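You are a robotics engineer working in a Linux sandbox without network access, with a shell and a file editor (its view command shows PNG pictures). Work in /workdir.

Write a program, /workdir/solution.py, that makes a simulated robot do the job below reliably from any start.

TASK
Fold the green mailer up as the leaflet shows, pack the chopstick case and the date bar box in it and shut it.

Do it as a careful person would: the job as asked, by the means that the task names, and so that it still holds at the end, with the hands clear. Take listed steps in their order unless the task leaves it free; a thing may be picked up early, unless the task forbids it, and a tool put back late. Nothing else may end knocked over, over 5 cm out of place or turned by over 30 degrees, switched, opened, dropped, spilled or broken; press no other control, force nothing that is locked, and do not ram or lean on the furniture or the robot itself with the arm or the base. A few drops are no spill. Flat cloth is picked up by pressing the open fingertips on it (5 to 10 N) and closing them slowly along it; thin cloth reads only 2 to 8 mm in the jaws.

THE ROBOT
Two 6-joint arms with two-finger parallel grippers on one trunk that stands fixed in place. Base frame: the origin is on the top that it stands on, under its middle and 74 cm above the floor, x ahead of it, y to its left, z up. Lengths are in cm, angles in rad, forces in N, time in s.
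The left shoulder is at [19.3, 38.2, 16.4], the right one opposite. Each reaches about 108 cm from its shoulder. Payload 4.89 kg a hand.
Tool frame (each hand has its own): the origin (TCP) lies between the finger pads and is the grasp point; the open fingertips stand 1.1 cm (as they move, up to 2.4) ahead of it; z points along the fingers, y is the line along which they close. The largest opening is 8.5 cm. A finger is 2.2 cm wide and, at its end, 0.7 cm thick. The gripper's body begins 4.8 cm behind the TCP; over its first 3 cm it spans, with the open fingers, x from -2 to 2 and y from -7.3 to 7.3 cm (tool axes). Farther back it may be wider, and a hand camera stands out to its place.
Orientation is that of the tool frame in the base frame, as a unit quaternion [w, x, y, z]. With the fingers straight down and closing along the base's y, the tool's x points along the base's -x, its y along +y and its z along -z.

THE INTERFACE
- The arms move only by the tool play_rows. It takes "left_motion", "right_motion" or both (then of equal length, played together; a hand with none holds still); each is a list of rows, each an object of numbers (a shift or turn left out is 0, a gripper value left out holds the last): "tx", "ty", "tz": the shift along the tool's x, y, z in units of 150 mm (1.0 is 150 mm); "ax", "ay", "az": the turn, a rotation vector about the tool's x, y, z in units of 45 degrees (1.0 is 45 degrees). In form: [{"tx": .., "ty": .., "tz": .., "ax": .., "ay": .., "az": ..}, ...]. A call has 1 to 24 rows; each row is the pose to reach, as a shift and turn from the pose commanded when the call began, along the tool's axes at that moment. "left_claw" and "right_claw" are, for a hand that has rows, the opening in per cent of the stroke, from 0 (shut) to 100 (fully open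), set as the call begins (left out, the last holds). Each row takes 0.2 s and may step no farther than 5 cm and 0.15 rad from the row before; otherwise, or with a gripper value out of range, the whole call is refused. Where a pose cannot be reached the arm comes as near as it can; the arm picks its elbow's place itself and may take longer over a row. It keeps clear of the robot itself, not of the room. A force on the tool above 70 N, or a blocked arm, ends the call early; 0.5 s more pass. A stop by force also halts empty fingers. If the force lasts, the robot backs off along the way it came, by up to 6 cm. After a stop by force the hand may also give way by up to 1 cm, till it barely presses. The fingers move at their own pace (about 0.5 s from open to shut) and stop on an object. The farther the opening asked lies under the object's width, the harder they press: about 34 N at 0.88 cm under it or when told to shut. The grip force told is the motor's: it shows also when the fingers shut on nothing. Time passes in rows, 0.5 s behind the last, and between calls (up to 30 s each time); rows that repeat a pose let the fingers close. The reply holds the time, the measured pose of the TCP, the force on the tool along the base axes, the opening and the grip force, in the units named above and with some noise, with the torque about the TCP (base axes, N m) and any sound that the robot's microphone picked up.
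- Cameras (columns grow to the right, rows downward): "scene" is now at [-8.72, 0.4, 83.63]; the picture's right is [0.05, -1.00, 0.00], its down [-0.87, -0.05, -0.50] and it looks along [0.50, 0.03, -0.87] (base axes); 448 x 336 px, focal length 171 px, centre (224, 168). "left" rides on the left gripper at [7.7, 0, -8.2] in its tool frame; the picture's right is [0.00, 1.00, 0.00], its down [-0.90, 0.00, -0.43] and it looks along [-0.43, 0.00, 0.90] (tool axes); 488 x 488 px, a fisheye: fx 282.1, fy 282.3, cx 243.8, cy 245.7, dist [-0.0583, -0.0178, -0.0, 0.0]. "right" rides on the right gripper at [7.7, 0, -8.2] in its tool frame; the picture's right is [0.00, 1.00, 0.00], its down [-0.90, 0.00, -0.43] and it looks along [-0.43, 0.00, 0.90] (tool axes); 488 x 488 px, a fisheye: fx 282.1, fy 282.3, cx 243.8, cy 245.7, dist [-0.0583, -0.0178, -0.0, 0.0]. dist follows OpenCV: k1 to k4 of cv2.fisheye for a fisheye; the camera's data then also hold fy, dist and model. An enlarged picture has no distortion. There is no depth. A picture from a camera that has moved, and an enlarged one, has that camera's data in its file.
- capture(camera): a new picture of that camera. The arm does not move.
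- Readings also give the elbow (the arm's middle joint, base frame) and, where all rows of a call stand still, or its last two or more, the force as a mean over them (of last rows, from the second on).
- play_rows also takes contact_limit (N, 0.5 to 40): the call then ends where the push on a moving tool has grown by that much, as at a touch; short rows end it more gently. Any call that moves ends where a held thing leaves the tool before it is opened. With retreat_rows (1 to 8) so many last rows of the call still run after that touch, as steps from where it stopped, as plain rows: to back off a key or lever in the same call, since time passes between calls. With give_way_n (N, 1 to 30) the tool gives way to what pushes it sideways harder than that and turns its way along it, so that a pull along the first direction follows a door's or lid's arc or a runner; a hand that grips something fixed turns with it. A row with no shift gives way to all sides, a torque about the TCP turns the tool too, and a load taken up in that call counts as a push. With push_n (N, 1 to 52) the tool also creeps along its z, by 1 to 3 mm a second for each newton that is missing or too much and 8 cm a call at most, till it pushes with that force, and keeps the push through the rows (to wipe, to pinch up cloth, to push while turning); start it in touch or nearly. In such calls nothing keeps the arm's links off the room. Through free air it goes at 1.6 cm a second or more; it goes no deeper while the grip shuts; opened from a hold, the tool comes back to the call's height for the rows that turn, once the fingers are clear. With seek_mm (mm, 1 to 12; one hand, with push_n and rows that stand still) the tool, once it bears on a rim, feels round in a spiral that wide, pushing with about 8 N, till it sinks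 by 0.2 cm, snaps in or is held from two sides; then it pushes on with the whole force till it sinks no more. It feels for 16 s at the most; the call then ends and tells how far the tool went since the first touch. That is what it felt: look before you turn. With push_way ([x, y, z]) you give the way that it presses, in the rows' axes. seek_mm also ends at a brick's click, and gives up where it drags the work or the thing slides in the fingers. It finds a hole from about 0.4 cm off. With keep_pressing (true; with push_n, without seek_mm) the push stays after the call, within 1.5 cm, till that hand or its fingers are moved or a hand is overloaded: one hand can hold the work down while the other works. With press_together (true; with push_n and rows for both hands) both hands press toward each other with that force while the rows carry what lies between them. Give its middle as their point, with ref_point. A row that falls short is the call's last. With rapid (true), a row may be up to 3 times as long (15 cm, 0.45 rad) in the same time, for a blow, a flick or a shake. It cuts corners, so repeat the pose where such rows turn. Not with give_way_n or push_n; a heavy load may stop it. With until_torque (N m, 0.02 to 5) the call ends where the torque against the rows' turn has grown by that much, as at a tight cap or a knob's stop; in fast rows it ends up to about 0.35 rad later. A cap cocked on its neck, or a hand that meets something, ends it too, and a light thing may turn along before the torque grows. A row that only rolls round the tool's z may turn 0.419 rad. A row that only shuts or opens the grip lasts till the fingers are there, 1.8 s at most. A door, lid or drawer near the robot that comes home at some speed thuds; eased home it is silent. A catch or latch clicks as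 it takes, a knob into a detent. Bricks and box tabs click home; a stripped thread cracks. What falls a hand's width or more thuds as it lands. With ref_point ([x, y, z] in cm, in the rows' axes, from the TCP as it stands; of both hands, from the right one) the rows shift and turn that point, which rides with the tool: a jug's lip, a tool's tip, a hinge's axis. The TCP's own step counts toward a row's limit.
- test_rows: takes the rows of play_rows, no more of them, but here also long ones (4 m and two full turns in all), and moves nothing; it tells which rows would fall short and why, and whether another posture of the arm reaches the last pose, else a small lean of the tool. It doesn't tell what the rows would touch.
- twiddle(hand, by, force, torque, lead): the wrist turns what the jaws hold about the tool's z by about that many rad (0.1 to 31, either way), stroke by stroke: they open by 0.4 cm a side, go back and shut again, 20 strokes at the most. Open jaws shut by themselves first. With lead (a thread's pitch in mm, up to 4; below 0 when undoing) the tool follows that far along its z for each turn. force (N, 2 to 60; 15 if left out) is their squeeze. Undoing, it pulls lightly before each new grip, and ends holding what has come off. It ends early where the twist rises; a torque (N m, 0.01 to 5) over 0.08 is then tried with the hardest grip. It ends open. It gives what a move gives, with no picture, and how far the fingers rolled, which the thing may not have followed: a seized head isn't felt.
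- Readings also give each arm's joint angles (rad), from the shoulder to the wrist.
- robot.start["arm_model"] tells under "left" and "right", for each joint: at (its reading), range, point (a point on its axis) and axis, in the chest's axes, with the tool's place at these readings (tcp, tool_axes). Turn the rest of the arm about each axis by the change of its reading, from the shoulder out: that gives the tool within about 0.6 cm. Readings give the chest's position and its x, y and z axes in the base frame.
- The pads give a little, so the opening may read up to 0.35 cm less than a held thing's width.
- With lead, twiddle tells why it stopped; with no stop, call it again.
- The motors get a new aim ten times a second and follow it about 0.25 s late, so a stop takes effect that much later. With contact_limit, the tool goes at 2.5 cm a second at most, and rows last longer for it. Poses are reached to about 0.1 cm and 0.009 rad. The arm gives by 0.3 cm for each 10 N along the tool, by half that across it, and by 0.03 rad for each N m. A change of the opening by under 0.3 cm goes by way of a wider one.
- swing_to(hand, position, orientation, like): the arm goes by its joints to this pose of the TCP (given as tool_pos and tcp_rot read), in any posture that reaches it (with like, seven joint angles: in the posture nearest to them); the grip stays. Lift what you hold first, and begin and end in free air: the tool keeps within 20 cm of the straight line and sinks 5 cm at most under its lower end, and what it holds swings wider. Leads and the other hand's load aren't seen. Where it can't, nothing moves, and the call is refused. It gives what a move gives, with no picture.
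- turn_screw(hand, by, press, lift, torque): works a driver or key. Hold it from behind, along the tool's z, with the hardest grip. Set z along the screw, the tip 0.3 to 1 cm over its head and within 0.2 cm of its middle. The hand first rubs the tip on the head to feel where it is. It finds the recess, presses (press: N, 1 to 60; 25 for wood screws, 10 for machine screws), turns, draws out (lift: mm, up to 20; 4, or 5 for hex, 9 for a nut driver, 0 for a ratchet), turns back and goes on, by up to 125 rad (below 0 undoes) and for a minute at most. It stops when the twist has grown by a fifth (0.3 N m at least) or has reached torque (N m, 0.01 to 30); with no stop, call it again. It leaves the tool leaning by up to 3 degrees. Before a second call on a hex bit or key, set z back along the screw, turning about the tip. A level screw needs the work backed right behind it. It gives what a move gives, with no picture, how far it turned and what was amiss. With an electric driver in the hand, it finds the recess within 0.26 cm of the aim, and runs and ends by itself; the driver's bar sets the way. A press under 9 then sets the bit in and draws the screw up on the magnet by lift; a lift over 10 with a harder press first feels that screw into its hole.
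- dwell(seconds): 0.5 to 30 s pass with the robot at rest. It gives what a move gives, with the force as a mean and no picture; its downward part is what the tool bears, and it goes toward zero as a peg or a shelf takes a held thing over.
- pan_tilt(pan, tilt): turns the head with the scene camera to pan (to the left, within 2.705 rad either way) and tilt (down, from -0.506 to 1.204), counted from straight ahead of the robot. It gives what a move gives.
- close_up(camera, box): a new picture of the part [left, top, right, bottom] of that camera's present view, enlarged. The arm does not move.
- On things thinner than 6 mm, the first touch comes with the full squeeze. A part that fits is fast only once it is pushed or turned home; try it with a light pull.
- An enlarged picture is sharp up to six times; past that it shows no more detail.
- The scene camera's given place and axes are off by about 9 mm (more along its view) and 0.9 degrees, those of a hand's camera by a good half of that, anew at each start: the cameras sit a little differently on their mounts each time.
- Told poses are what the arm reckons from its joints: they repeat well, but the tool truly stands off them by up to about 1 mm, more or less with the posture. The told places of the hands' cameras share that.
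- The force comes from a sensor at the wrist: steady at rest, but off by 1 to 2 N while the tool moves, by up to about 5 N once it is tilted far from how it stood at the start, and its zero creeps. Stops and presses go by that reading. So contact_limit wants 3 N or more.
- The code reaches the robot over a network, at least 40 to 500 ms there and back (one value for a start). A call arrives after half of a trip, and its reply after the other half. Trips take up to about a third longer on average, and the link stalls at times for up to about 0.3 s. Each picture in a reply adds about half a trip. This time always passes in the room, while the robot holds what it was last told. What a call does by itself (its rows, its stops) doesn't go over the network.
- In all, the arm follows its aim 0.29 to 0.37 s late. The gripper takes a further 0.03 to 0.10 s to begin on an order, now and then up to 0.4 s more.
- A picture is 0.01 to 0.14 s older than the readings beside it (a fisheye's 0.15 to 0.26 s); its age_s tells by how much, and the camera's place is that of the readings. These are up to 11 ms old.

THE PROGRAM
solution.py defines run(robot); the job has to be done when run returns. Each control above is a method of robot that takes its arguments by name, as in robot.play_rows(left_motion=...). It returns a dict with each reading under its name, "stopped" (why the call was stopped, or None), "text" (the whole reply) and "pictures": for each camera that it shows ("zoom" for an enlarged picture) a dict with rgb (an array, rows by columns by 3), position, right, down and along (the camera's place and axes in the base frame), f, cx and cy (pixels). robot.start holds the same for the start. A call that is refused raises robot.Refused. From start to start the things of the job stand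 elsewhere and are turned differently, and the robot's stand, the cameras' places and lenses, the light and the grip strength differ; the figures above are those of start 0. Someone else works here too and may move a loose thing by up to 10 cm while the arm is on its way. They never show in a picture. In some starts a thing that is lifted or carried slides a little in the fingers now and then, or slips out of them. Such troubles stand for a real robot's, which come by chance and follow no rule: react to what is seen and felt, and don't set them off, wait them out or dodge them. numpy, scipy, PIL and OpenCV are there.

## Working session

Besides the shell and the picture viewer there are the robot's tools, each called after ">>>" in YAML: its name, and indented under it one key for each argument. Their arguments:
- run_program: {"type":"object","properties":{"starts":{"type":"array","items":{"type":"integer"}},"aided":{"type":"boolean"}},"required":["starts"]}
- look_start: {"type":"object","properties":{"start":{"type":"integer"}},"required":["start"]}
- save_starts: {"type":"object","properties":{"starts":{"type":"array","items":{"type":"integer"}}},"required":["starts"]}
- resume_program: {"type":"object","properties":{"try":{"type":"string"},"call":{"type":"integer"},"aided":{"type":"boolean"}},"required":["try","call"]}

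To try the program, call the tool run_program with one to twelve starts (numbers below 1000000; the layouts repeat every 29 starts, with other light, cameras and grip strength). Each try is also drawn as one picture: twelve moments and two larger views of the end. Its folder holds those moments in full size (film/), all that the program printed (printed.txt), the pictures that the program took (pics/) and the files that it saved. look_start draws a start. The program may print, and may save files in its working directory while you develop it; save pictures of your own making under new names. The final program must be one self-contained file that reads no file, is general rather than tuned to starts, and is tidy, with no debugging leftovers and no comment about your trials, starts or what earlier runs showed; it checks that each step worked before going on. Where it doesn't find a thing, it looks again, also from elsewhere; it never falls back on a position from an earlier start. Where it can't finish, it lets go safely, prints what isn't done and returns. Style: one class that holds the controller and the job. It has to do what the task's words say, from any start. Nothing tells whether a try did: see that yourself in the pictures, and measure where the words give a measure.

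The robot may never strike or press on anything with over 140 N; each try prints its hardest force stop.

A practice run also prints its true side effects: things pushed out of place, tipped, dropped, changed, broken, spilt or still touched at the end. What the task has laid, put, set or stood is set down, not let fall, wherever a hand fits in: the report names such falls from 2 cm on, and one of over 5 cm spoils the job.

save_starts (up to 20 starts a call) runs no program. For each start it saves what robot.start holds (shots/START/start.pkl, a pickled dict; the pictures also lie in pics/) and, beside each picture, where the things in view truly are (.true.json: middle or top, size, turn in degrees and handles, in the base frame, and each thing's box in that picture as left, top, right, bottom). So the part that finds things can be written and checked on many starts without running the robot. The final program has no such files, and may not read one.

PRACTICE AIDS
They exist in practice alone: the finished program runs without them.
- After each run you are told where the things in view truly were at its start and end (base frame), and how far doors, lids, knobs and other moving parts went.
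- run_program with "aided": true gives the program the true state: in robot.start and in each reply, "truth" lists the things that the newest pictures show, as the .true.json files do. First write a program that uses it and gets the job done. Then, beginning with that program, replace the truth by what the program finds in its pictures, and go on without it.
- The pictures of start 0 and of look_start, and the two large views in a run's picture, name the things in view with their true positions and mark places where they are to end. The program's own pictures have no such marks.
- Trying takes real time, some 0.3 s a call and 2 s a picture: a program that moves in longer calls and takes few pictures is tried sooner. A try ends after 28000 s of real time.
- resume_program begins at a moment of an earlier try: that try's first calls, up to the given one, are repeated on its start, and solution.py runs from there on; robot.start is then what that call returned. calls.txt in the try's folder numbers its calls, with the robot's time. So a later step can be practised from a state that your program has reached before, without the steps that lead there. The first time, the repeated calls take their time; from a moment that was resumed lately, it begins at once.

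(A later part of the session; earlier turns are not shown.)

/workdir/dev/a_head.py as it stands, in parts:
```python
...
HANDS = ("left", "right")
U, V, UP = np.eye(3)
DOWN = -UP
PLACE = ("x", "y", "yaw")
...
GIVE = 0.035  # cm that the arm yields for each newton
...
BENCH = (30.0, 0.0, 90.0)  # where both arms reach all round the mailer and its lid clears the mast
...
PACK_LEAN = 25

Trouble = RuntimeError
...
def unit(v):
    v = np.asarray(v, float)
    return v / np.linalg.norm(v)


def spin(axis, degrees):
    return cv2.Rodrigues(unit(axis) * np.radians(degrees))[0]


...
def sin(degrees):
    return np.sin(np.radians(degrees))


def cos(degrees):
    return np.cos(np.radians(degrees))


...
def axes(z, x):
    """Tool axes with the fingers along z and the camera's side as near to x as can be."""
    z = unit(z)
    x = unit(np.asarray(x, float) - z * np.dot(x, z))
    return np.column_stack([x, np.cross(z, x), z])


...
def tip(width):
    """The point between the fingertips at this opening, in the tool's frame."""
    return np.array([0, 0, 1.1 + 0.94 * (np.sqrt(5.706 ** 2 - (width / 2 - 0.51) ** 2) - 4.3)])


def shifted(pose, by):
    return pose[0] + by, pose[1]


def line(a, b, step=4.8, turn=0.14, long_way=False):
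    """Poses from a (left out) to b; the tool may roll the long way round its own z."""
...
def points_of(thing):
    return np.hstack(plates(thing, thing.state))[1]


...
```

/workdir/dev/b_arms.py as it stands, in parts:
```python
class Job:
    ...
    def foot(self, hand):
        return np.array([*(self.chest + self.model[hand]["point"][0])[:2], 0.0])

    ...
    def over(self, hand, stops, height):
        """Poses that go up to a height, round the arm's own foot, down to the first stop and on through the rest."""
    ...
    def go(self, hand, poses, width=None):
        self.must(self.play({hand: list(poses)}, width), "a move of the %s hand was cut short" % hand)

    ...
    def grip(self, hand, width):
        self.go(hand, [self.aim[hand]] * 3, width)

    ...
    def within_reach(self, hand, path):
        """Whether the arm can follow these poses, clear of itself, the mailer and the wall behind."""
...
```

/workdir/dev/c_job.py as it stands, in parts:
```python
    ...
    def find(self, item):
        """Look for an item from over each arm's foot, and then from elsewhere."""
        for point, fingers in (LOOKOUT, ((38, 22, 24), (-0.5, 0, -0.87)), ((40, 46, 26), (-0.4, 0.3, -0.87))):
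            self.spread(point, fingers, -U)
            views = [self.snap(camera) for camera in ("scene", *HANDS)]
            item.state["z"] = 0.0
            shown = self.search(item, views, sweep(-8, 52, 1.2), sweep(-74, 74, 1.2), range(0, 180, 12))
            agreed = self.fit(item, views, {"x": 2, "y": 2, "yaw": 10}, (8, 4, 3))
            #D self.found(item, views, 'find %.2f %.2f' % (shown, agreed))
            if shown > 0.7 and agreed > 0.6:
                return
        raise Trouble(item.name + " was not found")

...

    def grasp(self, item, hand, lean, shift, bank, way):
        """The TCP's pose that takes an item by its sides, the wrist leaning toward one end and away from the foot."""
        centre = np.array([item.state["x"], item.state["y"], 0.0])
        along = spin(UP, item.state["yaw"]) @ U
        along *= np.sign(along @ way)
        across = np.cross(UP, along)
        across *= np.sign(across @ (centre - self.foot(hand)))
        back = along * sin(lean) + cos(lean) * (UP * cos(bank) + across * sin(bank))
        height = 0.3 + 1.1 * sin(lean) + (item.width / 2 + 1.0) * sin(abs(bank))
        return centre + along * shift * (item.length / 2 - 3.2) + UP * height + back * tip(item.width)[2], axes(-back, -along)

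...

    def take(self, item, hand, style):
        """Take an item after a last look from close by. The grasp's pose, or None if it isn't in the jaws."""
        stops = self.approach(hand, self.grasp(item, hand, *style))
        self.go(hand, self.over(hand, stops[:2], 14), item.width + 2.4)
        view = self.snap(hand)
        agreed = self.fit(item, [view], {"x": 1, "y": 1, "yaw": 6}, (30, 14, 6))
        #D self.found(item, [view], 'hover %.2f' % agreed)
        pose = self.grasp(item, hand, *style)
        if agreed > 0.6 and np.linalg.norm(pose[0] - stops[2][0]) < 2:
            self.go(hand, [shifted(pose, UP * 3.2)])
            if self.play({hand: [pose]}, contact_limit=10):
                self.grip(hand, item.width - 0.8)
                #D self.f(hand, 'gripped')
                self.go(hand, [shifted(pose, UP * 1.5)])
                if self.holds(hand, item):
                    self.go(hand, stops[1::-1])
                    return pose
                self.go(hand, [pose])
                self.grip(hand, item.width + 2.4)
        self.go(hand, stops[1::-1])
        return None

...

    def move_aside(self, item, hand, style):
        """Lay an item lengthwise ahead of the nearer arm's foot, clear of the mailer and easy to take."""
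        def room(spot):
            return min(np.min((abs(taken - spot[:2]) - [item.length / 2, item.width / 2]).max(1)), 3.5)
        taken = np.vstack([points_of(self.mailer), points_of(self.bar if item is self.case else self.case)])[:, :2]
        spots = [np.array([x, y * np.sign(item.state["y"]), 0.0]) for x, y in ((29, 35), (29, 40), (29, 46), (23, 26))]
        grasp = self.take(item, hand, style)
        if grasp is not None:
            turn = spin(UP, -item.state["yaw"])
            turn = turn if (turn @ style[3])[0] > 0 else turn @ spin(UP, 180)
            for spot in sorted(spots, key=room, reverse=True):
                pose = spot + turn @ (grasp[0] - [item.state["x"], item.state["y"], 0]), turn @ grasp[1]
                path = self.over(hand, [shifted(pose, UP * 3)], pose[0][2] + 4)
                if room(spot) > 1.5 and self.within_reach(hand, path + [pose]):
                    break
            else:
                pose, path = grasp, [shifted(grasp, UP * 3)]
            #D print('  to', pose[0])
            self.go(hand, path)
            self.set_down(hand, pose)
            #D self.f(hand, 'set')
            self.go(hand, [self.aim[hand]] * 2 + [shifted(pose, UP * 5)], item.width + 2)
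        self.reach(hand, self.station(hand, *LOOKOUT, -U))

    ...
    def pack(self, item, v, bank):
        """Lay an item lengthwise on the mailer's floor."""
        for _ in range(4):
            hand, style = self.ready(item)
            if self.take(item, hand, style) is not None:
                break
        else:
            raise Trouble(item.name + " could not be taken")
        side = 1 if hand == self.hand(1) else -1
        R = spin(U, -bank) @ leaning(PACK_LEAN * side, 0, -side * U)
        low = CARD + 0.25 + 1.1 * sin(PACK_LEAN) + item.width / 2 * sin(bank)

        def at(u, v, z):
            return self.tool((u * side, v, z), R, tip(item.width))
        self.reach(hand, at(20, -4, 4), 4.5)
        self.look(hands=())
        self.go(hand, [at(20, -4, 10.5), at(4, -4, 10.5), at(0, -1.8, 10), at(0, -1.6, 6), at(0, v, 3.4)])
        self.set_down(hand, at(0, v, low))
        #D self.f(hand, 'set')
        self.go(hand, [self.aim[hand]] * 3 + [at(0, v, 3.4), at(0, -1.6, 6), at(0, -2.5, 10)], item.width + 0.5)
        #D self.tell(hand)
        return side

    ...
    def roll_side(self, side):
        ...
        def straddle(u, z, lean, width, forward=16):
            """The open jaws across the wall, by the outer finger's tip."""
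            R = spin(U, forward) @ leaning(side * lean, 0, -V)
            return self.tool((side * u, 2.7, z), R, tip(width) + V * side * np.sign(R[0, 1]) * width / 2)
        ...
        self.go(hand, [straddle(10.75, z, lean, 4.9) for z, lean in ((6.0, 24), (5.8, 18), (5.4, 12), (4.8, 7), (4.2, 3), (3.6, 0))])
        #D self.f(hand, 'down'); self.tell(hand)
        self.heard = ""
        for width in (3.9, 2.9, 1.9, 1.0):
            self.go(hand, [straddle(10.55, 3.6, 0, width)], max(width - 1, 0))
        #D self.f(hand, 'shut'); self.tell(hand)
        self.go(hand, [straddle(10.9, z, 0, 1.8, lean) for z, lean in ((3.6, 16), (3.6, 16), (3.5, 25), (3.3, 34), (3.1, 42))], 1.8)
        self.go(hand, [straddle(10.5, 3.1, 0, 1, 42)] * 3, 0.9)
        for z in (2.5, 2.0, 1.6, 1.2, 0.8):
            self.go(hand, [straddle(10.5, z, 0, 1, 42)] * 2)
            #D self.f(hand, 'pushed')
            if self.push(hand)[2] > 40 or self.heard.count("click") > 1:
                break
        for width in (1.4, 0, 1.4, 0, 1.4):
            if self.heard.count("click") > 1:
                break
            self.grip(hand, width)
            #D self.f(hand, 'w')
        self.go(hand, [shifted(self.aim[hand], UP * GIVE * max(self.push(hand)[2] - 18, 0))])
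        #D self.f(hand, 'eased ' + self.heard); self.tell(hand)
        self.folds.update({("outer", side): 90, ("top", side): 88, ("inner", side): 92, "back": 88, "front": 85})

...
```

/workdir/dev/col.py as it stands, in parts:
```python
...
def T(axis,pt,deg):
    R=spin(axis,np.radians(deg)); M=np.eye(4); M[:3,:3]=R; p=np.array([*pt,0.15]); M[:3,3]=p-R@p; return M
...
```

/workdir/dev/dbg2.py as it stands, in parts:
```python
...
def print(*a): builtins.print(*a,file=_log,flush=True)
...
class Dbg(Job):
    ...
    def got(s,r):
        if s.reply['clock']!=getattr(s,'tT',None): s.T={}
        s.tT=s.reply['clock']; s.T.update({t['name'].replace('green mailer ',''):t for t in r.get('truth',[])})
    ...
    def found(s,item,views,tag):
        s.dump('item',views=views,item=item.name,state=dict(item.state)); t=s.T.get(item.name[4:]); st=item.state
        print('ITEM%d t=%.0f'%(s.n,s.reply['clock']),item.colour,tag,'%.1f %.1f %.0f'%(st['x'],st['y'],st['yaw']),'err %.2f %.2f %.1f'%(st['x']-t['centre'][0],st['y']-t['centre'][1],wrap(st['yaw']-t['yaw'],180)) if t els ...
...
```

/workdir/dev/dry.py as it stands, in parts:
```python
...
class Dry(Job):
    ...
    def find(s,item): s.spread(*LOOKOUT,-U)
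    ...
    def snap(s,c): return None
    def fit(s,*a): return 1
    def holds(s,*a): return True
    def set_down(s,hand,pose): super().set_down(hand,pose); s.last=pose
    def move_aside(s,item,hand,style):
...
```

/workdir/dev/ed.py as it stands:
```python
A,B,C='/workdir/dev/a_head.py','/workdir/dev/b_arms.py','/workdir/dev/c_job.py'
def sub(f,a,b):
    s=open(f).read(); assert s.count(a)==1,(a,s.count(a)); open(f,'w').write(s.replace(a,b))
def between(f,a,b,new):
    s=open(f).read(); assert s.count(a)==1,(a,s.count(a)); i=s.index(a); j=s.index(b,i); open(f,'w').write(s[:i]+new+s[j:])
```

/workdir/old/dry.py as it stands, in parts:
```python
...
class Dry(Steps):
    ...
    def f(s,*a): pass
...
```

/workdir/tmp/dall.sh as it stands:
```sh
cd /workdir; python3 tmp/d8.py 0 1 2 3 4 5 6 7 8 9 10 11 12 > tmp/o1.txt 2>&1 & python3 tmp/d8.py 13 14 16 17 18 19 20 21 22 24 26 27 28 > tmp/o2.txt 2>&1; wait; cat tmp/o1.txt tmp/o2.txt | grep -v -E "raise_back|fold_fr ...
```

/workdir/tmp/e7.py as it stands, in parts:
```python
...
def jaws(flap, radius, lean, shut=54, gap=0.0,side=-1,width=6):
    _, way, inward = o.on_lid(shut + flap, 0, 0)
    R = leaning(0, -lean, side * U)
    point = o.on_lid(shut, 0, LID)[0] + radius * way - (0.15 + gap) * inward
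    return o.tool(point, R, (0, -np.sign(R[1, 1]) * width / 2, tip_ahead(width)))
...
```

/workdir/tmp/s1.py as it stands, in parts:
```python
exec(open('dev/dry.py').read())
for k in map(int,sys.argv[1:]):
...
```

```bash
cd /workdir; python3 - <<'E'
exec(open('dev/ed.py').read())
sub(A,"AWAY = (4, 21, 68)  # where it waits while the right hand works on its side\n","")
between(C,'    def grasp(self','    def holds(','''    def lie(self, item):
        """The hand on an item's side, the item's middle, and its ways lengthwise and across, both away from the arm's foot."""
        hand, centre = HANDS[int(item.state["y"] < 0)], np.array([item.state["x"], item.state["y"], 0.0])
        outward = unit(centre - self.foot(hand))
        along, across = spin(UP, item.state["yaw"]).T[:2]
        return hand, centre, along * np.sign(along @ (outward + 0.5 * U)), across * np.sign(across @ outward)

    def room(self, item, centre, along):
        """How far an item that lay there would be from the other things."""
        others = np.vstack([points_of(thing) for thing in (self.mailer, self.bar, self.case) if thing is not item]) - centre
        return np.maximum(abs(others @ along) - item.length / 2, abs(others @ np.cross(UP, along)) - item.width / 2).min()

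    def grasp(self, item, way, lean, shift):
        """The TCP's pose that takes an item by its sides, the wrist leaning toward one end."""
        _, centre, along, _ = self.lie(item)
        along = along * np.sign(along @ way)
        back = along * sin(lean) + UP * cos(lean)
        point = centre + along * shift * (item.length / 2 - 3.2) + UP * (0.3 + 1.1 * sin(lean))
        return point + back * tip(item.width)[2], axes(-back, -along)

    def approach(self, hand, pose):
        """Stops that lead down to a pose from farther out than the arm's own foot."""
        out = (pose[0] - self.foot(hand)) * [1, 1, 0]
        return [shifted(pose, UP * 5 + unit(out) * np.clip(30 - np.linalg.norm(out), 0, 9)), shifted(pose, UP * 3.4), pose]

    def plan(self, item):
        """The gentlest way to take an item that the arm can reach, as (way, lean, shift), or None."""
        hand, centre, along, _ = self.lie(item)
        self.grip(hand, item.width + 2.4)
        for lean, shift in ((PACK_LEAN, 0), (25, 1), (12, 1), (40, 1), (50, 1)):
            for way in (along, -along):
                pose = self.grasp(item, way, lean, shift)
                nearer = shifted(pose, 0.8 * unit(self.foot(hand) - centre))
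                if way[0] * sin(lean) > -0.22 and self.within_reach(hand, self.over(hand, self.approach(hand, pose), 14) + [nearer]):
                    #D print('  plan', item.name, hand, way, lean, shift)
                    return way, lean, shift
        return None

    def shove(self, item):
        """Rake or push an item away from the arm's foot, where it lies too near to be taken."""
        hand, centre, along, across = self.lie(item)
        R = axes(DOWN * cos(40) - across * sin(40), -across)

        def merit(way, distance):
            end = centre + way * distance
            return min(self.room(item, end, along), 2) + 0.2 * min(end[0], 25) + 0.4 * np.linalg.norm(end - self.foot(hand))
        options = [(across, 10, item.width / 2 + 2.3, 7.0)] + [(way, 14, item.length / 2 + 1.6, 0.0) for way in (along, -along)]
        for way, distance, behind, width in sorted(options, key=lambda option: -merit(*option[:2])):
            start = centre - way * behind - across * (0.4 if way is not across else 0) + UP * 1.3 - R @ tip(width), R
            end = shifted(start, way * (distance + 0.9))
            self.grip(hand, width)
            lead, push = self.over(hand, self.approach(hand, start)[:2], 14), line(start, end, 1.2)
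            if way[0] > -0.4 and self.within_reach(hand, lead + [start] + push):
                #D print('  shove', item.name, way, width)
                self.go(hand, lead)
                if self.play({hand: [start]}, contact_limit=6):
                    self.play({hand: push}, contact_limit=15)
                #D self.f(hand, 'shoved')
                self.go(hand, [shifted(self.aim[hand], -way * 0.8), shifted(self.aim[hand], UP * 4 - way * 0.8)])
                return
        raise Trouble(item.name + " is out of reach")

''')
between(C,'    def take(self','    def set_down(','''    def take(self, item, style):
        """Take an item after a last look from close by. The grasp's pose, or None if it isn't in the jaws."""
        hand = self.lie(item)[0]
        stops = self.approach(hand, self.grasp(item, *style))
        self.go(hand, self.over(hand, stops[:2], 14), item.width + 2.4)
        view = self.snap(hand)
        agreed = self.fit(item, [view], {"x": 1, "y": 1, "yaw": 6}, (30, 14, 6))
        #D self.found(item, [view], 'hover %.2f' % agreed)
        pose = self.grasp(item, *style)
        if agreed > 0.6 and np.linalg.norm(pose[0] - stops[2][0]) < 2:
            if self.play({hand: [shifted(pose, UP * 3.2)]}) and self.play({hand: [pose]}, contact_limit=10):
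                self.grip(hand, item.width - 0.8)
                #D self.f(hand, 'gripped')
                self.go(hand, [shifted(pose, UP * 1.5)])
                if self.holds(hand, item):
                    self.go(hand, stops[1::-1])
                    return pose
                self.go(hand, [pose])
                self.grip(hand, item.width + 2.4)
        self.go(hand, stops[1::-1])
        return None

''')
between(C,'    def move_aside(self','        side = 1 if hand ==','''    def move_aside(self, item, style):
        """Lay an item lengthwise ahead of its arm's foot, clear of the mailer and easy to take."""
        hand, grasp = self.lie(item)[0], self.take(item, style)
        if grasp is None:
            return
        spots = [np.array([x, y * np.sign(item.state["y"]), 0.0]) for x, y in ((29, 35), (29, 40), (29, 46), (23, 26))]
        spot = max(spots, key=lambda spot: min(self.room(item, spot, U), 3.5))
        item.state.update(x=spot[0], y=spot[1], yaw=0.0)
        pose = self.grasp(item, U, *style[1:])
        self.go(hand, self.over(hand, [shifted(pose, UP * 3)], pose[0][2] + 4))
        self.set_down(hand, pose)
        #D self.f(hand, 'set')
        self.go(hand, [self.aim[hand]] * 2 + [shifted(pose, UP * 5)], item.width + 2)

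    def ready(self, item, clear_bench=False):
        """Find an item, and move it first if it can't be taken as packing needs. Gives the way to take it."""
        for _ in range(6):
            self.find(item)
            x, y = (points_of(item) - [BENCH[0], BENCH[1], 0])[:, :2].T
            in_the_way = clear_bench and np.any((abs(y) < 22) | (abs(y) < 30) & (x > -12))
            style = self.plan(item)
            if style is None:
                self.shove(item)
            elif style[1:] != (PACK_LEAN, 0) or in_the_way:
                self.move_aside(item, style)
            else:
                return style
        raise Trouble(item.name + " could not be taken")

    def pack(self, item, v, bank):
        """Lay an item lengthwise on the mailer's floor."""
        for _ in range(4):
            if self.take(item, self.ready(item)) is not None:
                break
        else:
            raise Trouble(item.name + " could not be taken")
        hand = self.lie(item)[0]
''')
sub(C,'if shown > 0.7 and agreed > 0.6:','if shown > 0.45 and agreed > 0.6:')
between(C,'''        for z in (2.5, 2.0, 1.6, 1.2, 0.8):''','''        self.go(hand, [shifted(self.aim[hand], UP * GIVE''','''        z = 3.0
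        for width in (0.9,) * 7 + (1.4, 0, 1.4, 0.9, 1.4, 0, 1.4):
            z -= np.clip(GIVE * (53 - self.push(hand)[2]), -0.3, 0.45)
            self.play({hand: [straddle(10.5, z, 0, 1, 42)] * 3}, width)
            #D self.f(hand, 'pushed')
            if self.heard.count("click") > 1:
                break
''')
D='dev/dry.py'
s=open(D).read(); i=s.index('    def set_down')
open(D,'w').write(s[:i]+'''    def shove(s,item):
        hand,c,al,ac=s.lie(item); op=s.play; got=[]
        def play(paths,*a,**k):
            if k.get('contact_limit')==15: got.append(paths[hand][-1][0]-s.aim[hand][0])
            return op(paths,*a,**k)
        s.play=play; super().shove(item); del s.play; d=got[0]-0.9*unit(got[0]); e=c+d
        s.notes.append((item.colour[0],c[:2].round(),'shove',e[:2].round(),'room %.1f'%s.room(item,e,al))); item.state.update(x=e[0],y=e[1])
    def move_aside(s,item,style):
        s.notes.append((item.colour[0],np.array([item.state[k] for k in PLACE]).round(),style[1:])); super().move_aside(item,style); s.notes.append(int(item.state['y']))
''')
E
bash tmp/dall.sh | grep -v nudge | paste -sd' ' | sed -e 's/ \([0-9]*\) \[/\n\1 [/g' -e "s/[()',]//g" -e 's/np.float64//g'
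```

```text
0 [y [19. 34.] shove [29. 43.] room 8.4 r [ 20. -37. 145.] 40 1 -35]  14:roll_side l.z 3.0  18:roll_side r.z 3.0  19:let_go r.z 3.0  21:let_go l.z 3.0  23:pack l.y -58.6
1 [y [ 6. 19. 151.] 25 0 35]  14:roll_side l.z 3.0  18:roll_side r.z 3.0  19:let_go r.z 3.0  21:let_go l.z 3.0  26:pack r.y -59.4 FAIL the date bar box is out of reach
2 []
3 [y [16. 28. -5.] 40 1 35 r [ 22. -38. 79.] 25 1 -35]  3:fetch l.elx -18.8  14:roll_side l.z 3.0  18:roll_side r.z 3.0  19:let_go r.z 3.0  21:let_go l.z 3.0
4 [r [ 24. -32. 32.] 25 0 -35]  3:fetch l.elx -24.0  14:roll_side l.z 3.0  18:roll_side r.z 3.0  19:let_go r.z 3.0  21:let_go l.z 3.0
5 [y [ 16. 26. 117.] 25 0 35 r [ 20. -44. -30.] 25 1 -46]  1:ready r.y -59.0  14:roll_side l.z 3.0  18:roll_side r.z 3.0  19:let_go r.z 3.0  21:let_go l.z 3.0
6 [y [ 17. 28. -34.] 25 0 35]  14:roll_side l.z 3.0  18:roll_side r.z 3.0  19:let_go r.z 3.0  21:let_go l.z 3.0 FAIL the date bar box is out of reach
7 []
8 [y [ 19. 30. -35.] 25 0 35 r [ 23. -41. 131.] 25 1 -40]  1:ready r.y -59.3  14:roll_side l.z 3.0  18:roll_side r.z 3.0  19:let_go r.z 3.0  21:let_go l.z 3.0
9 [r [ 8. -23. -163.] 25 1 -35]  3:fetch l.m -1.4 l.elx -27.1  14:roll_side l.z 3.0  18:roll_side r.z 3.0  19:let_go r.z 3.0  21:let_go l.z 3.0
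10 [y [24. 44. 54.] 25 1 40 r [ 6. -21.] shove [ 16. -19.] room -1.5 r [ 16. -19. -78.] 25 0 -35]  1:ready l.y -61.2 r.m 0.0  3:fetch l.elx -21.7  14:roll_side l.z 3.0  18:roll_side r.z 3.0  19:let_go r.z 3.0  21:let_go l.z 3.0
11 [y [20. 36.] shove [29. 47.] room 21.1]  1:ready l.m 1.4  14:roll_side l.z 3.0  18:roll_side r.z 3.0  19:let_go r.z 3.0  21:let_go l.z 3.0  23:pack l.y -61.3 FAIL the chopstick case is out of reach
12 [] FAIL the date bar box is out of reach
13 []
14 [y [ 19. 31. -180.] 25 1 35]  14:roll_side l.z 3.0  18:roll_side r.z 3.0  19:let_go r.z 3.0  21:let_go l.z 3.0  26:pack r.y -65.2
16 [r [ 14. -29.] shove [ 25. -37.] room 6.5]  14:roll_side l.z 3.0  18:roll_side r.z 3.0  19:let_go r.z 3.0  21:let_go l.z 3.0  26:pack r.m 1.3
17 [y [ 3. 21. -24.] 25 0 35 r [ 19. -42.] shove [ 20. -56.] room 16.0]  1:ready l.m 1.0 r.m 0.1  14:roll_side l.z 3.0  18:roll_side r.z 3.0  19:let_go r.z 3.0  21:let_go l.z 3.0  26:pack r.y -75.3
18 [y [ 14. 24. 177.] 25 1 35]  14:roll_side l.z 3.0  18:roll_side r.z 3.0  19:let_go r.z 3.0  21:let_go l.z 3.0  26:pack r.y -61.4 FAIL the date bar box is out of reach
19 []
20 [y [20. 39. 98.] 40 1 40 r [ 1. -23. -142.] 25 1 -35]  1:ready l.m 1.0  3:fetch l.m -2.0 l.elx -29.8  14:roll_side l.z 3.0  18:roll_side r.z 3.0  19:let_go r.z 3.0  21:let_go l.z 3.0 FAIL the chopstick case is out of reach
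21 []
22 [y [14. 26. 20.] 50 1 35]  1:ready l.m 0.8  14:roll_side l.z 3.0  18:roll_side r.z 3.0  19:let_go r.z 3.0  21:let_go l.z 3.0
24 [r [ 18. -32. -108.] 25 0 -35]  1:ready r.m 1.1 r.elx -17.1  3:fetch l.elx -23.2  14:roll_side l.z 3.0  18:roll_side r.z 3.0  19:let_go r.z 3.0  21:let_go l.z 3.0
26 [y [32. 34. 55.] 25 0 35 r [ 20. -33.] shove [ 26. -45.] room 13.9]  3:fetch l.elx -22.0  14:roll_side l.z 3.0  18:roll_side r.z 3.0  19:let_go r.z 3.0  21:let_go l.z 3.0  26:pack r.y -60.9 FAIL the date bar box is out of reach
27 []
28 [y [22. 37. 86.] 40 1 35]  1:ready l.m 1.4  14:roll_side l.z 3.0  18:roll_side r.z 3.0  19:let_go r.z 3.0  21:let_go l.z 3.0
```

```bash
cd /workdir; wc -l dev/*.py; cat dev/a_head.py
```

```text
   236 dev/a_head.py
   320 dev/b_arms.py
     7 dev/build.py
   593 dev/c_job.py
    86 dev/col.py
   210 dev/core.py
    55 dev/dbg.py
    59 dev/dbg2.py
    85 dev/dry.py
    15 dev/ear.py
     5 dev/ed.py
   179 dev/eyes.py
   100 dev/lib0.py
    12 dev/show.py
   384 dev/steps.py
    25 dev/vis.py
  2371 total
"""Fold the green mailer, pack the chopstick case and the date bar box in it, and shut it.

Lengths are in cm. The mailer's own frame has u along its length, v toward its lid and z up from the table;
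a side is +1 or -1 along u. Creases are named by the panel that they carry, and their angles are in degrees.
"""
from types import SimpleNamespace

import cv2
import numpy as np
from scipy.ndimage import map_coordinates
from scipy.optimize import least_squares
from scipy.spatial.transform import Rotation

HANDS = ("left", "right")
U, V, UP = np.eye(3)
DOWN = -UP
PLACE = ("x", "y", "yaw")

STROKE = 8.5
SHUT_TIP = (0.0, 0.0, 2.4)
GIVE = 0.035  # cm that the arm yields for each newton
CLEAR_OF_FOOT = 34.0  # a hand in transit keeps so far from its arm's foot
ELBOW_BACK = -21.0  # the elbows stay ahead of this, clear of the wall behind
SIDE_ROOM = 60.0  # and the wrists within this to either side
ROLL_RANGE = 2.92

CARD = 0.3
HALF_U, HALF_V, WALL, LID = 10.33, 6.4, 6.7, 12.5
BENCH = (30.0, 0.0, 90.0)  # where both arms reach all round the mailer and its lid clears the mast
LOOKOUT = ((40, 38, 24), (-0.5, 0, -0.87))  # where the left hand looks for the items from, and its fingers' way
PACK_LEAN = 25

Trouble = RuntimeError


# ---- geometry

def unit(v):
    v = np.asarray(v, float)
    return v / np.linalg.norm(v)


def spin(axis, degrees):
    return cv2.Rodrigues(unit(axis) * np.radians(degrees))[0]


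def rotvec(R):
    return Rotation.from_matrix(R).as_rotvec()


def sin(degrees):
    return np.sin(np.radians(degrees))


def cos(degrees):
    return np.cos(np.radians(degrees))


def wrap(degrees, period=360):
    return (degrees + period / 2) % period - period / 2


def sweep(a, b, step):
    return np.linspace(a, b, int(np.ceil(abs(b - a) / step)) + 1)


def axes(z, x):
    """Tool axes with the fingers along z and the camera's side as near to x as can be."""
    z = unit(z)
    x = unit(np.asarray(x, float) - z * np.dot(x, z))
    return np.column_stack([x, np.cross(z, x), z])


def leaning(u, v, camera):
    """Tool axes with the wrist leaning by these degrees toward u and v."""
    return axes([-sin(u) / cos(u), -sin(v) / cos(v), -1], camera)


def tip(width):
    """The point between the fingertips at this opening, in the tool's frame."""
    return np.array([0, 0, 1.1 + 0.94 * (np.sqrt(5.706 ** 2 - (width / 2 - 0.51) ** 2) - 4.3)])


def shifted(pose, by):
    return pose[0] + by, pose[1]


def line(a, b, step=4.8, turn=0.14, long_way=False):
    """Poses from a (left out) to b; the tool may roll the long way round its own z."""
    tilt = np.cross(a[1][:, 2], b[1][:, 2])
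    size = np.arctan2(np.linalg.norm(tilt), a[1][:, 2] @ b[1][:, 2])
    tilt = tilt / (np.linalg.norm(tilt) + 1e-12) * size
    rest = (cv2.Rodrigues(tilt)[0] @ a[1]).T @ b[1]
    roll = np.arctan2(rest[1, 0], rest[0, 0])
    if long_way:
        roll -= 2 * np.pi * np.sign(roll)
    n = int(max(1, np.ceil(max(np.linalg.norm(b[0] - a[0]) / step, np.hypot(size, roll) / turn) - 1e-6)))
    return [(a[0] + (b[0] - a[0]) * t, cv2.Rodrigues(tilt * t)[0] @ a[1] @ cv2.Rodrigues(UP * roll * t)[0])
            for t in np.arange(1, n + 1) / n]


# ---- the things: hinged plates of one colour

def mirrored(half):
    return half + [(-u, v) for u, v in half[::-1]]


def make_thing(name, colour, thickness, panels, **more):
    """panels: name -> (parent, a point of its crease, the crease's axis, its outline when flat), parents first."""
    rims = {}
    for key, (_, _, _, outline) in panels.items():
        corners = np.array(outline, float)
        rims[key] = np.vstack([np.linspace(a, b, int(np.linalg.norm(b - a) / 0.8) + 2)[:-1]
                               for a, b in zip(corners, np.roll(corners, -1, 0))])
    state = dict.fromkeys([*PLACE, "z", *panels], 0.0)
    return SimpleNamespace(name=name, colour=colour, thickness=thickness, panels=panels, rims=rims, state=state, **more)


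def make_item(name, colour, length, width, height):
    body = None, (0, 0), U, mirrored([(length / 2, -width / 2), (length / 2, width / 2)])
    return make_thing(name, colour, height, {"body": body}, length=length, width=width)


def make_mailer():
    panels = {
        "base": (None, (0, 0), U, mirrored([(10.33, -6.4), (10.33, 6.4)])),
        "front": ("base", (0, -6.4), -U, mirrored([(0.01, -12.1), (0.8, -12.45), (1.1, -13.1), (10, -13.1), (10, -6.4)])),
        "back": ("base", (0, 6.4), U, mirrored([(10, 6.4), (10, 13.1)])),
        "lid": ("back", (0, 13.1), U, mirrored([(9.2, 13.1), (9.2, 25.6)])),
        "flap": ("lid", (0, 25.6), U, mirrored([(8.7, 25.6), (8.7, 29.8), (8.1, 31.1), (6.7, 31.7)]))}
    ear = [(10, 6.75), (15.95, 6.75), (15.95, 11.4), (13.5, 12.7), (10, 12.95)]
    wing = [(9.2, 13.35), (11.2, 14.25), (12.6, 15.45), (13.9, 17.1), (14.9, 18.8), (14.9, 23), (9.2, 25)]
    for side in (1, -1):
        for name, parent, outline in (
                ("front ear", "front", [(u, -v) for u, v in ear]),
                ("back ear", "back", ear),
                ("wing", "lid", wing),
                ("outer", "base", [(10.33, -6.55), (17.03, -6.55), (17.03, 6.55), (10.33, 6.55)]),
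                ("top", ("outer", side), [(17.03, -6.1), (17.72, -6.1), (17.72, 6.1), (17.03, 6.1)]),
                ("inner", ("top", side), [(17.72, -6.1), (24.27, -5.85), (24.27, 5.85), (17.72, 6.1)])):
            panels[name, side] = parent, (outline[0][0] * side, 0), -V * side, [(u * side, v) for u, v in outline]
    return make_thing("the mailer", "green", CARD, panels)


def plates(thing, state, marks=None):
    """Each plate's rim (or other marks on it), on its lower and on its upper face, in the base frame."""
    frames, faces = {None: (spin(UP, state["yaw"]), np.array([state["x"], state["y"], state["z"]]))}, []
    for name, (parent, crease, axis, _) in thing.panels.items():
        (R, t), turn = frames[parent], spin(axis, state[name])
        crease = np.array([*crease, thing.thickness / 2])
        R, t = frames[name] = R @ turn, t + R @ (crease - turn @ crease)
        lower = (marks or thing.rims)[name] @ R[:, :2].T + t
        faces.append(np.array([lower, lower + R[:, 2] * thing.thickness]))
    return faces


def points_of(thing):
    return np.hstack(plates(thing, thing.state))[1]


# ---- pictures

def project(view, points, mounts):
    """Pixels of points; mounts tells how far each camera is shifted and turned from its told place."""
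    fix = np.array([mounts[view["camera"], k] for k in range(6)])
    seen = (points - view["position"]) @ np.array([view["right"], view["down"], view["along"]]).T
    x, y, z = np.moveaxis((seen - fix[:3]) @ cv2.Rodrigues(np.radians(fix[3:]))[0], -1, 0)
    if view.get("model") == "fisheye":
        radius = np.hypot(x, y) + 1e-9
        angle = np.minimum(np.arctan2(radius, z), 1.4)
        scale = angle * np.polyval([*view["dist"][::-1], 1], angle ** 2) / radius
    else:
        scale = 1 / np.maximum(z, 1.0)
    return np.stack([view["f"] * x * scale + view["cx"], view.get("fy", view["f"]) * y * scale + view["cy"]], -1) - 0.5


def shades(view, colour):
    """How much each pixel has of a thing's colour, and of the ground behind that thing, from 0 to 1."""
    if "shades" not in view:
        r, g, b = np.moveaxis(cv2.GaussianBlur(np.float32(view["rgb"]), (0, 0), 0.7), -1, 0)
        cool, warm = (g - r) / (g + r + 12), (g - b) / (g + b + 12)
        light = np.percentile(g, 85)
        view["shades"] = {name: np.float32(np.clip(value, 0, 1)) for name, value in (
            ("green", (cool + 0.01) / 0.11 * (warm > 0.01) * (g > 0.05 * light)),
            ("red", (-cool - 0.17) / 0.14 * (warm < 0.3)),
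            ("yellow", (warm - 0.25) / 0.13 * (cool > -0.22) * (cool < 0.03)),
            ("wood", (cool < -0.025) & (cool > -0.2) & (warm > 0.04) & (warm < 0.3) & (g > 0.3 * light)))}
    own, wood, green = (view["shades"][name] for name in (colour, "wood", "green"))
    return own, wood if colour == "green" else np.maximum(wood, green)


def pick(image, pixels):
    return map_coordinates(image, [pixels[..., 1], pixels[..., 0]], order=1)


def silhouette(view, outlines, fine=1):
    """The mask of plates whose rims lie at these pixels, so many times finer than the picture."""
    mask = np.zeros(np.array(view["rgb"].shape[:2]) * fine, np.uint8)
    for pixels in outlines:
        lower, upper = np.int32((np.clip(pixels, -3000, 3000) * fine + (fine - 1) / 2) * 16)
        for polygon in (lower, upper, *np.stack([lower, upper, np.roll(upper, 1, 0), np.roll(lower, 1, 0)], 1)):
            cv2.fillPoly(mask, [polygon], 1, shift=4)
    return mask


def outline_marks(view, faces, mounts):
    """The rim points that lie on the thing's outline in a picture: their numbers, pixels and outward ways."""
    outlines = [project(view, face, mounts) for face in faces]
    mask, normals = silhouette(view, outlines, 3), []
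    for pixels in outlines:
        ahead = np.roll(pixels, -1, 1) - pixels
        ahead /= np.linalg.norm(ahead, axis=2, keepdims=True) + 1e-9
        straight = (ahead * np.roll(ahead, 1, 1)).sum(2, keepdims=True) > 0.95
        normals.append(ahead[..., ::-1] * [1, -1] * straight)
    spots, normals = np.hstack(outlines).reshape(-1, 2), np.hstack(normals).reshape(-1, 2)
    free = [np.all([pick(mask, 3 * (spots + way * d * normals) + 1) == 0 for d in (0.9, 2.5, 4)], 0) for way in (1, -1)]
    inside = np.all((spots > 4) & (spots < np.array(view["rgb"].shape[1::-1]) - 5), 1)
    which = np.flatnonzero((free[0] != free[1]) & inside)
    return which, spots[which], (normals * np.where(free[0], 1, -1)[:, None])[which]


def find_edges(view, colour, spots, normals, reach):
    """Along each normal: whether the colour gives way to the ground, where, and whether the picture denies it."""
    steps = np.arange(-reach - 3, reach + 4)
    own, ground = (pick(image, spots[:, None] + steps[:, None] * normals[:, None]) for image in shades(view, colour))
    drop = np.minimum(own[:, 1:-5] - own[:, 5:-1], np.maximum(ground[:, 5:-1], ground[:, 6:]))
    drop *= (own[:, 2:-4] >= 0.5) & (own[:, 3:-3] < 0.5)
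    best = np.argmax(np.minimum(drop, 0.6) - 0.2 * abs(steps[3:-3]) / reach, 1)
    rows = np.arange(len(spots))
    inner, outer = own[rows, best + 2], own[rows, best + 3]
    offsets = steps[best + 2] + (inner - 0.5) / np.maximum(inner - outer, 1e-3)
    found = drop[rows, best] > 0.5
    denied = ~found & ((own.min(1) > 0.5) | (ground.min(1) > 0.5))
    return found, spots + offsets[:, None] * normals, denied
```

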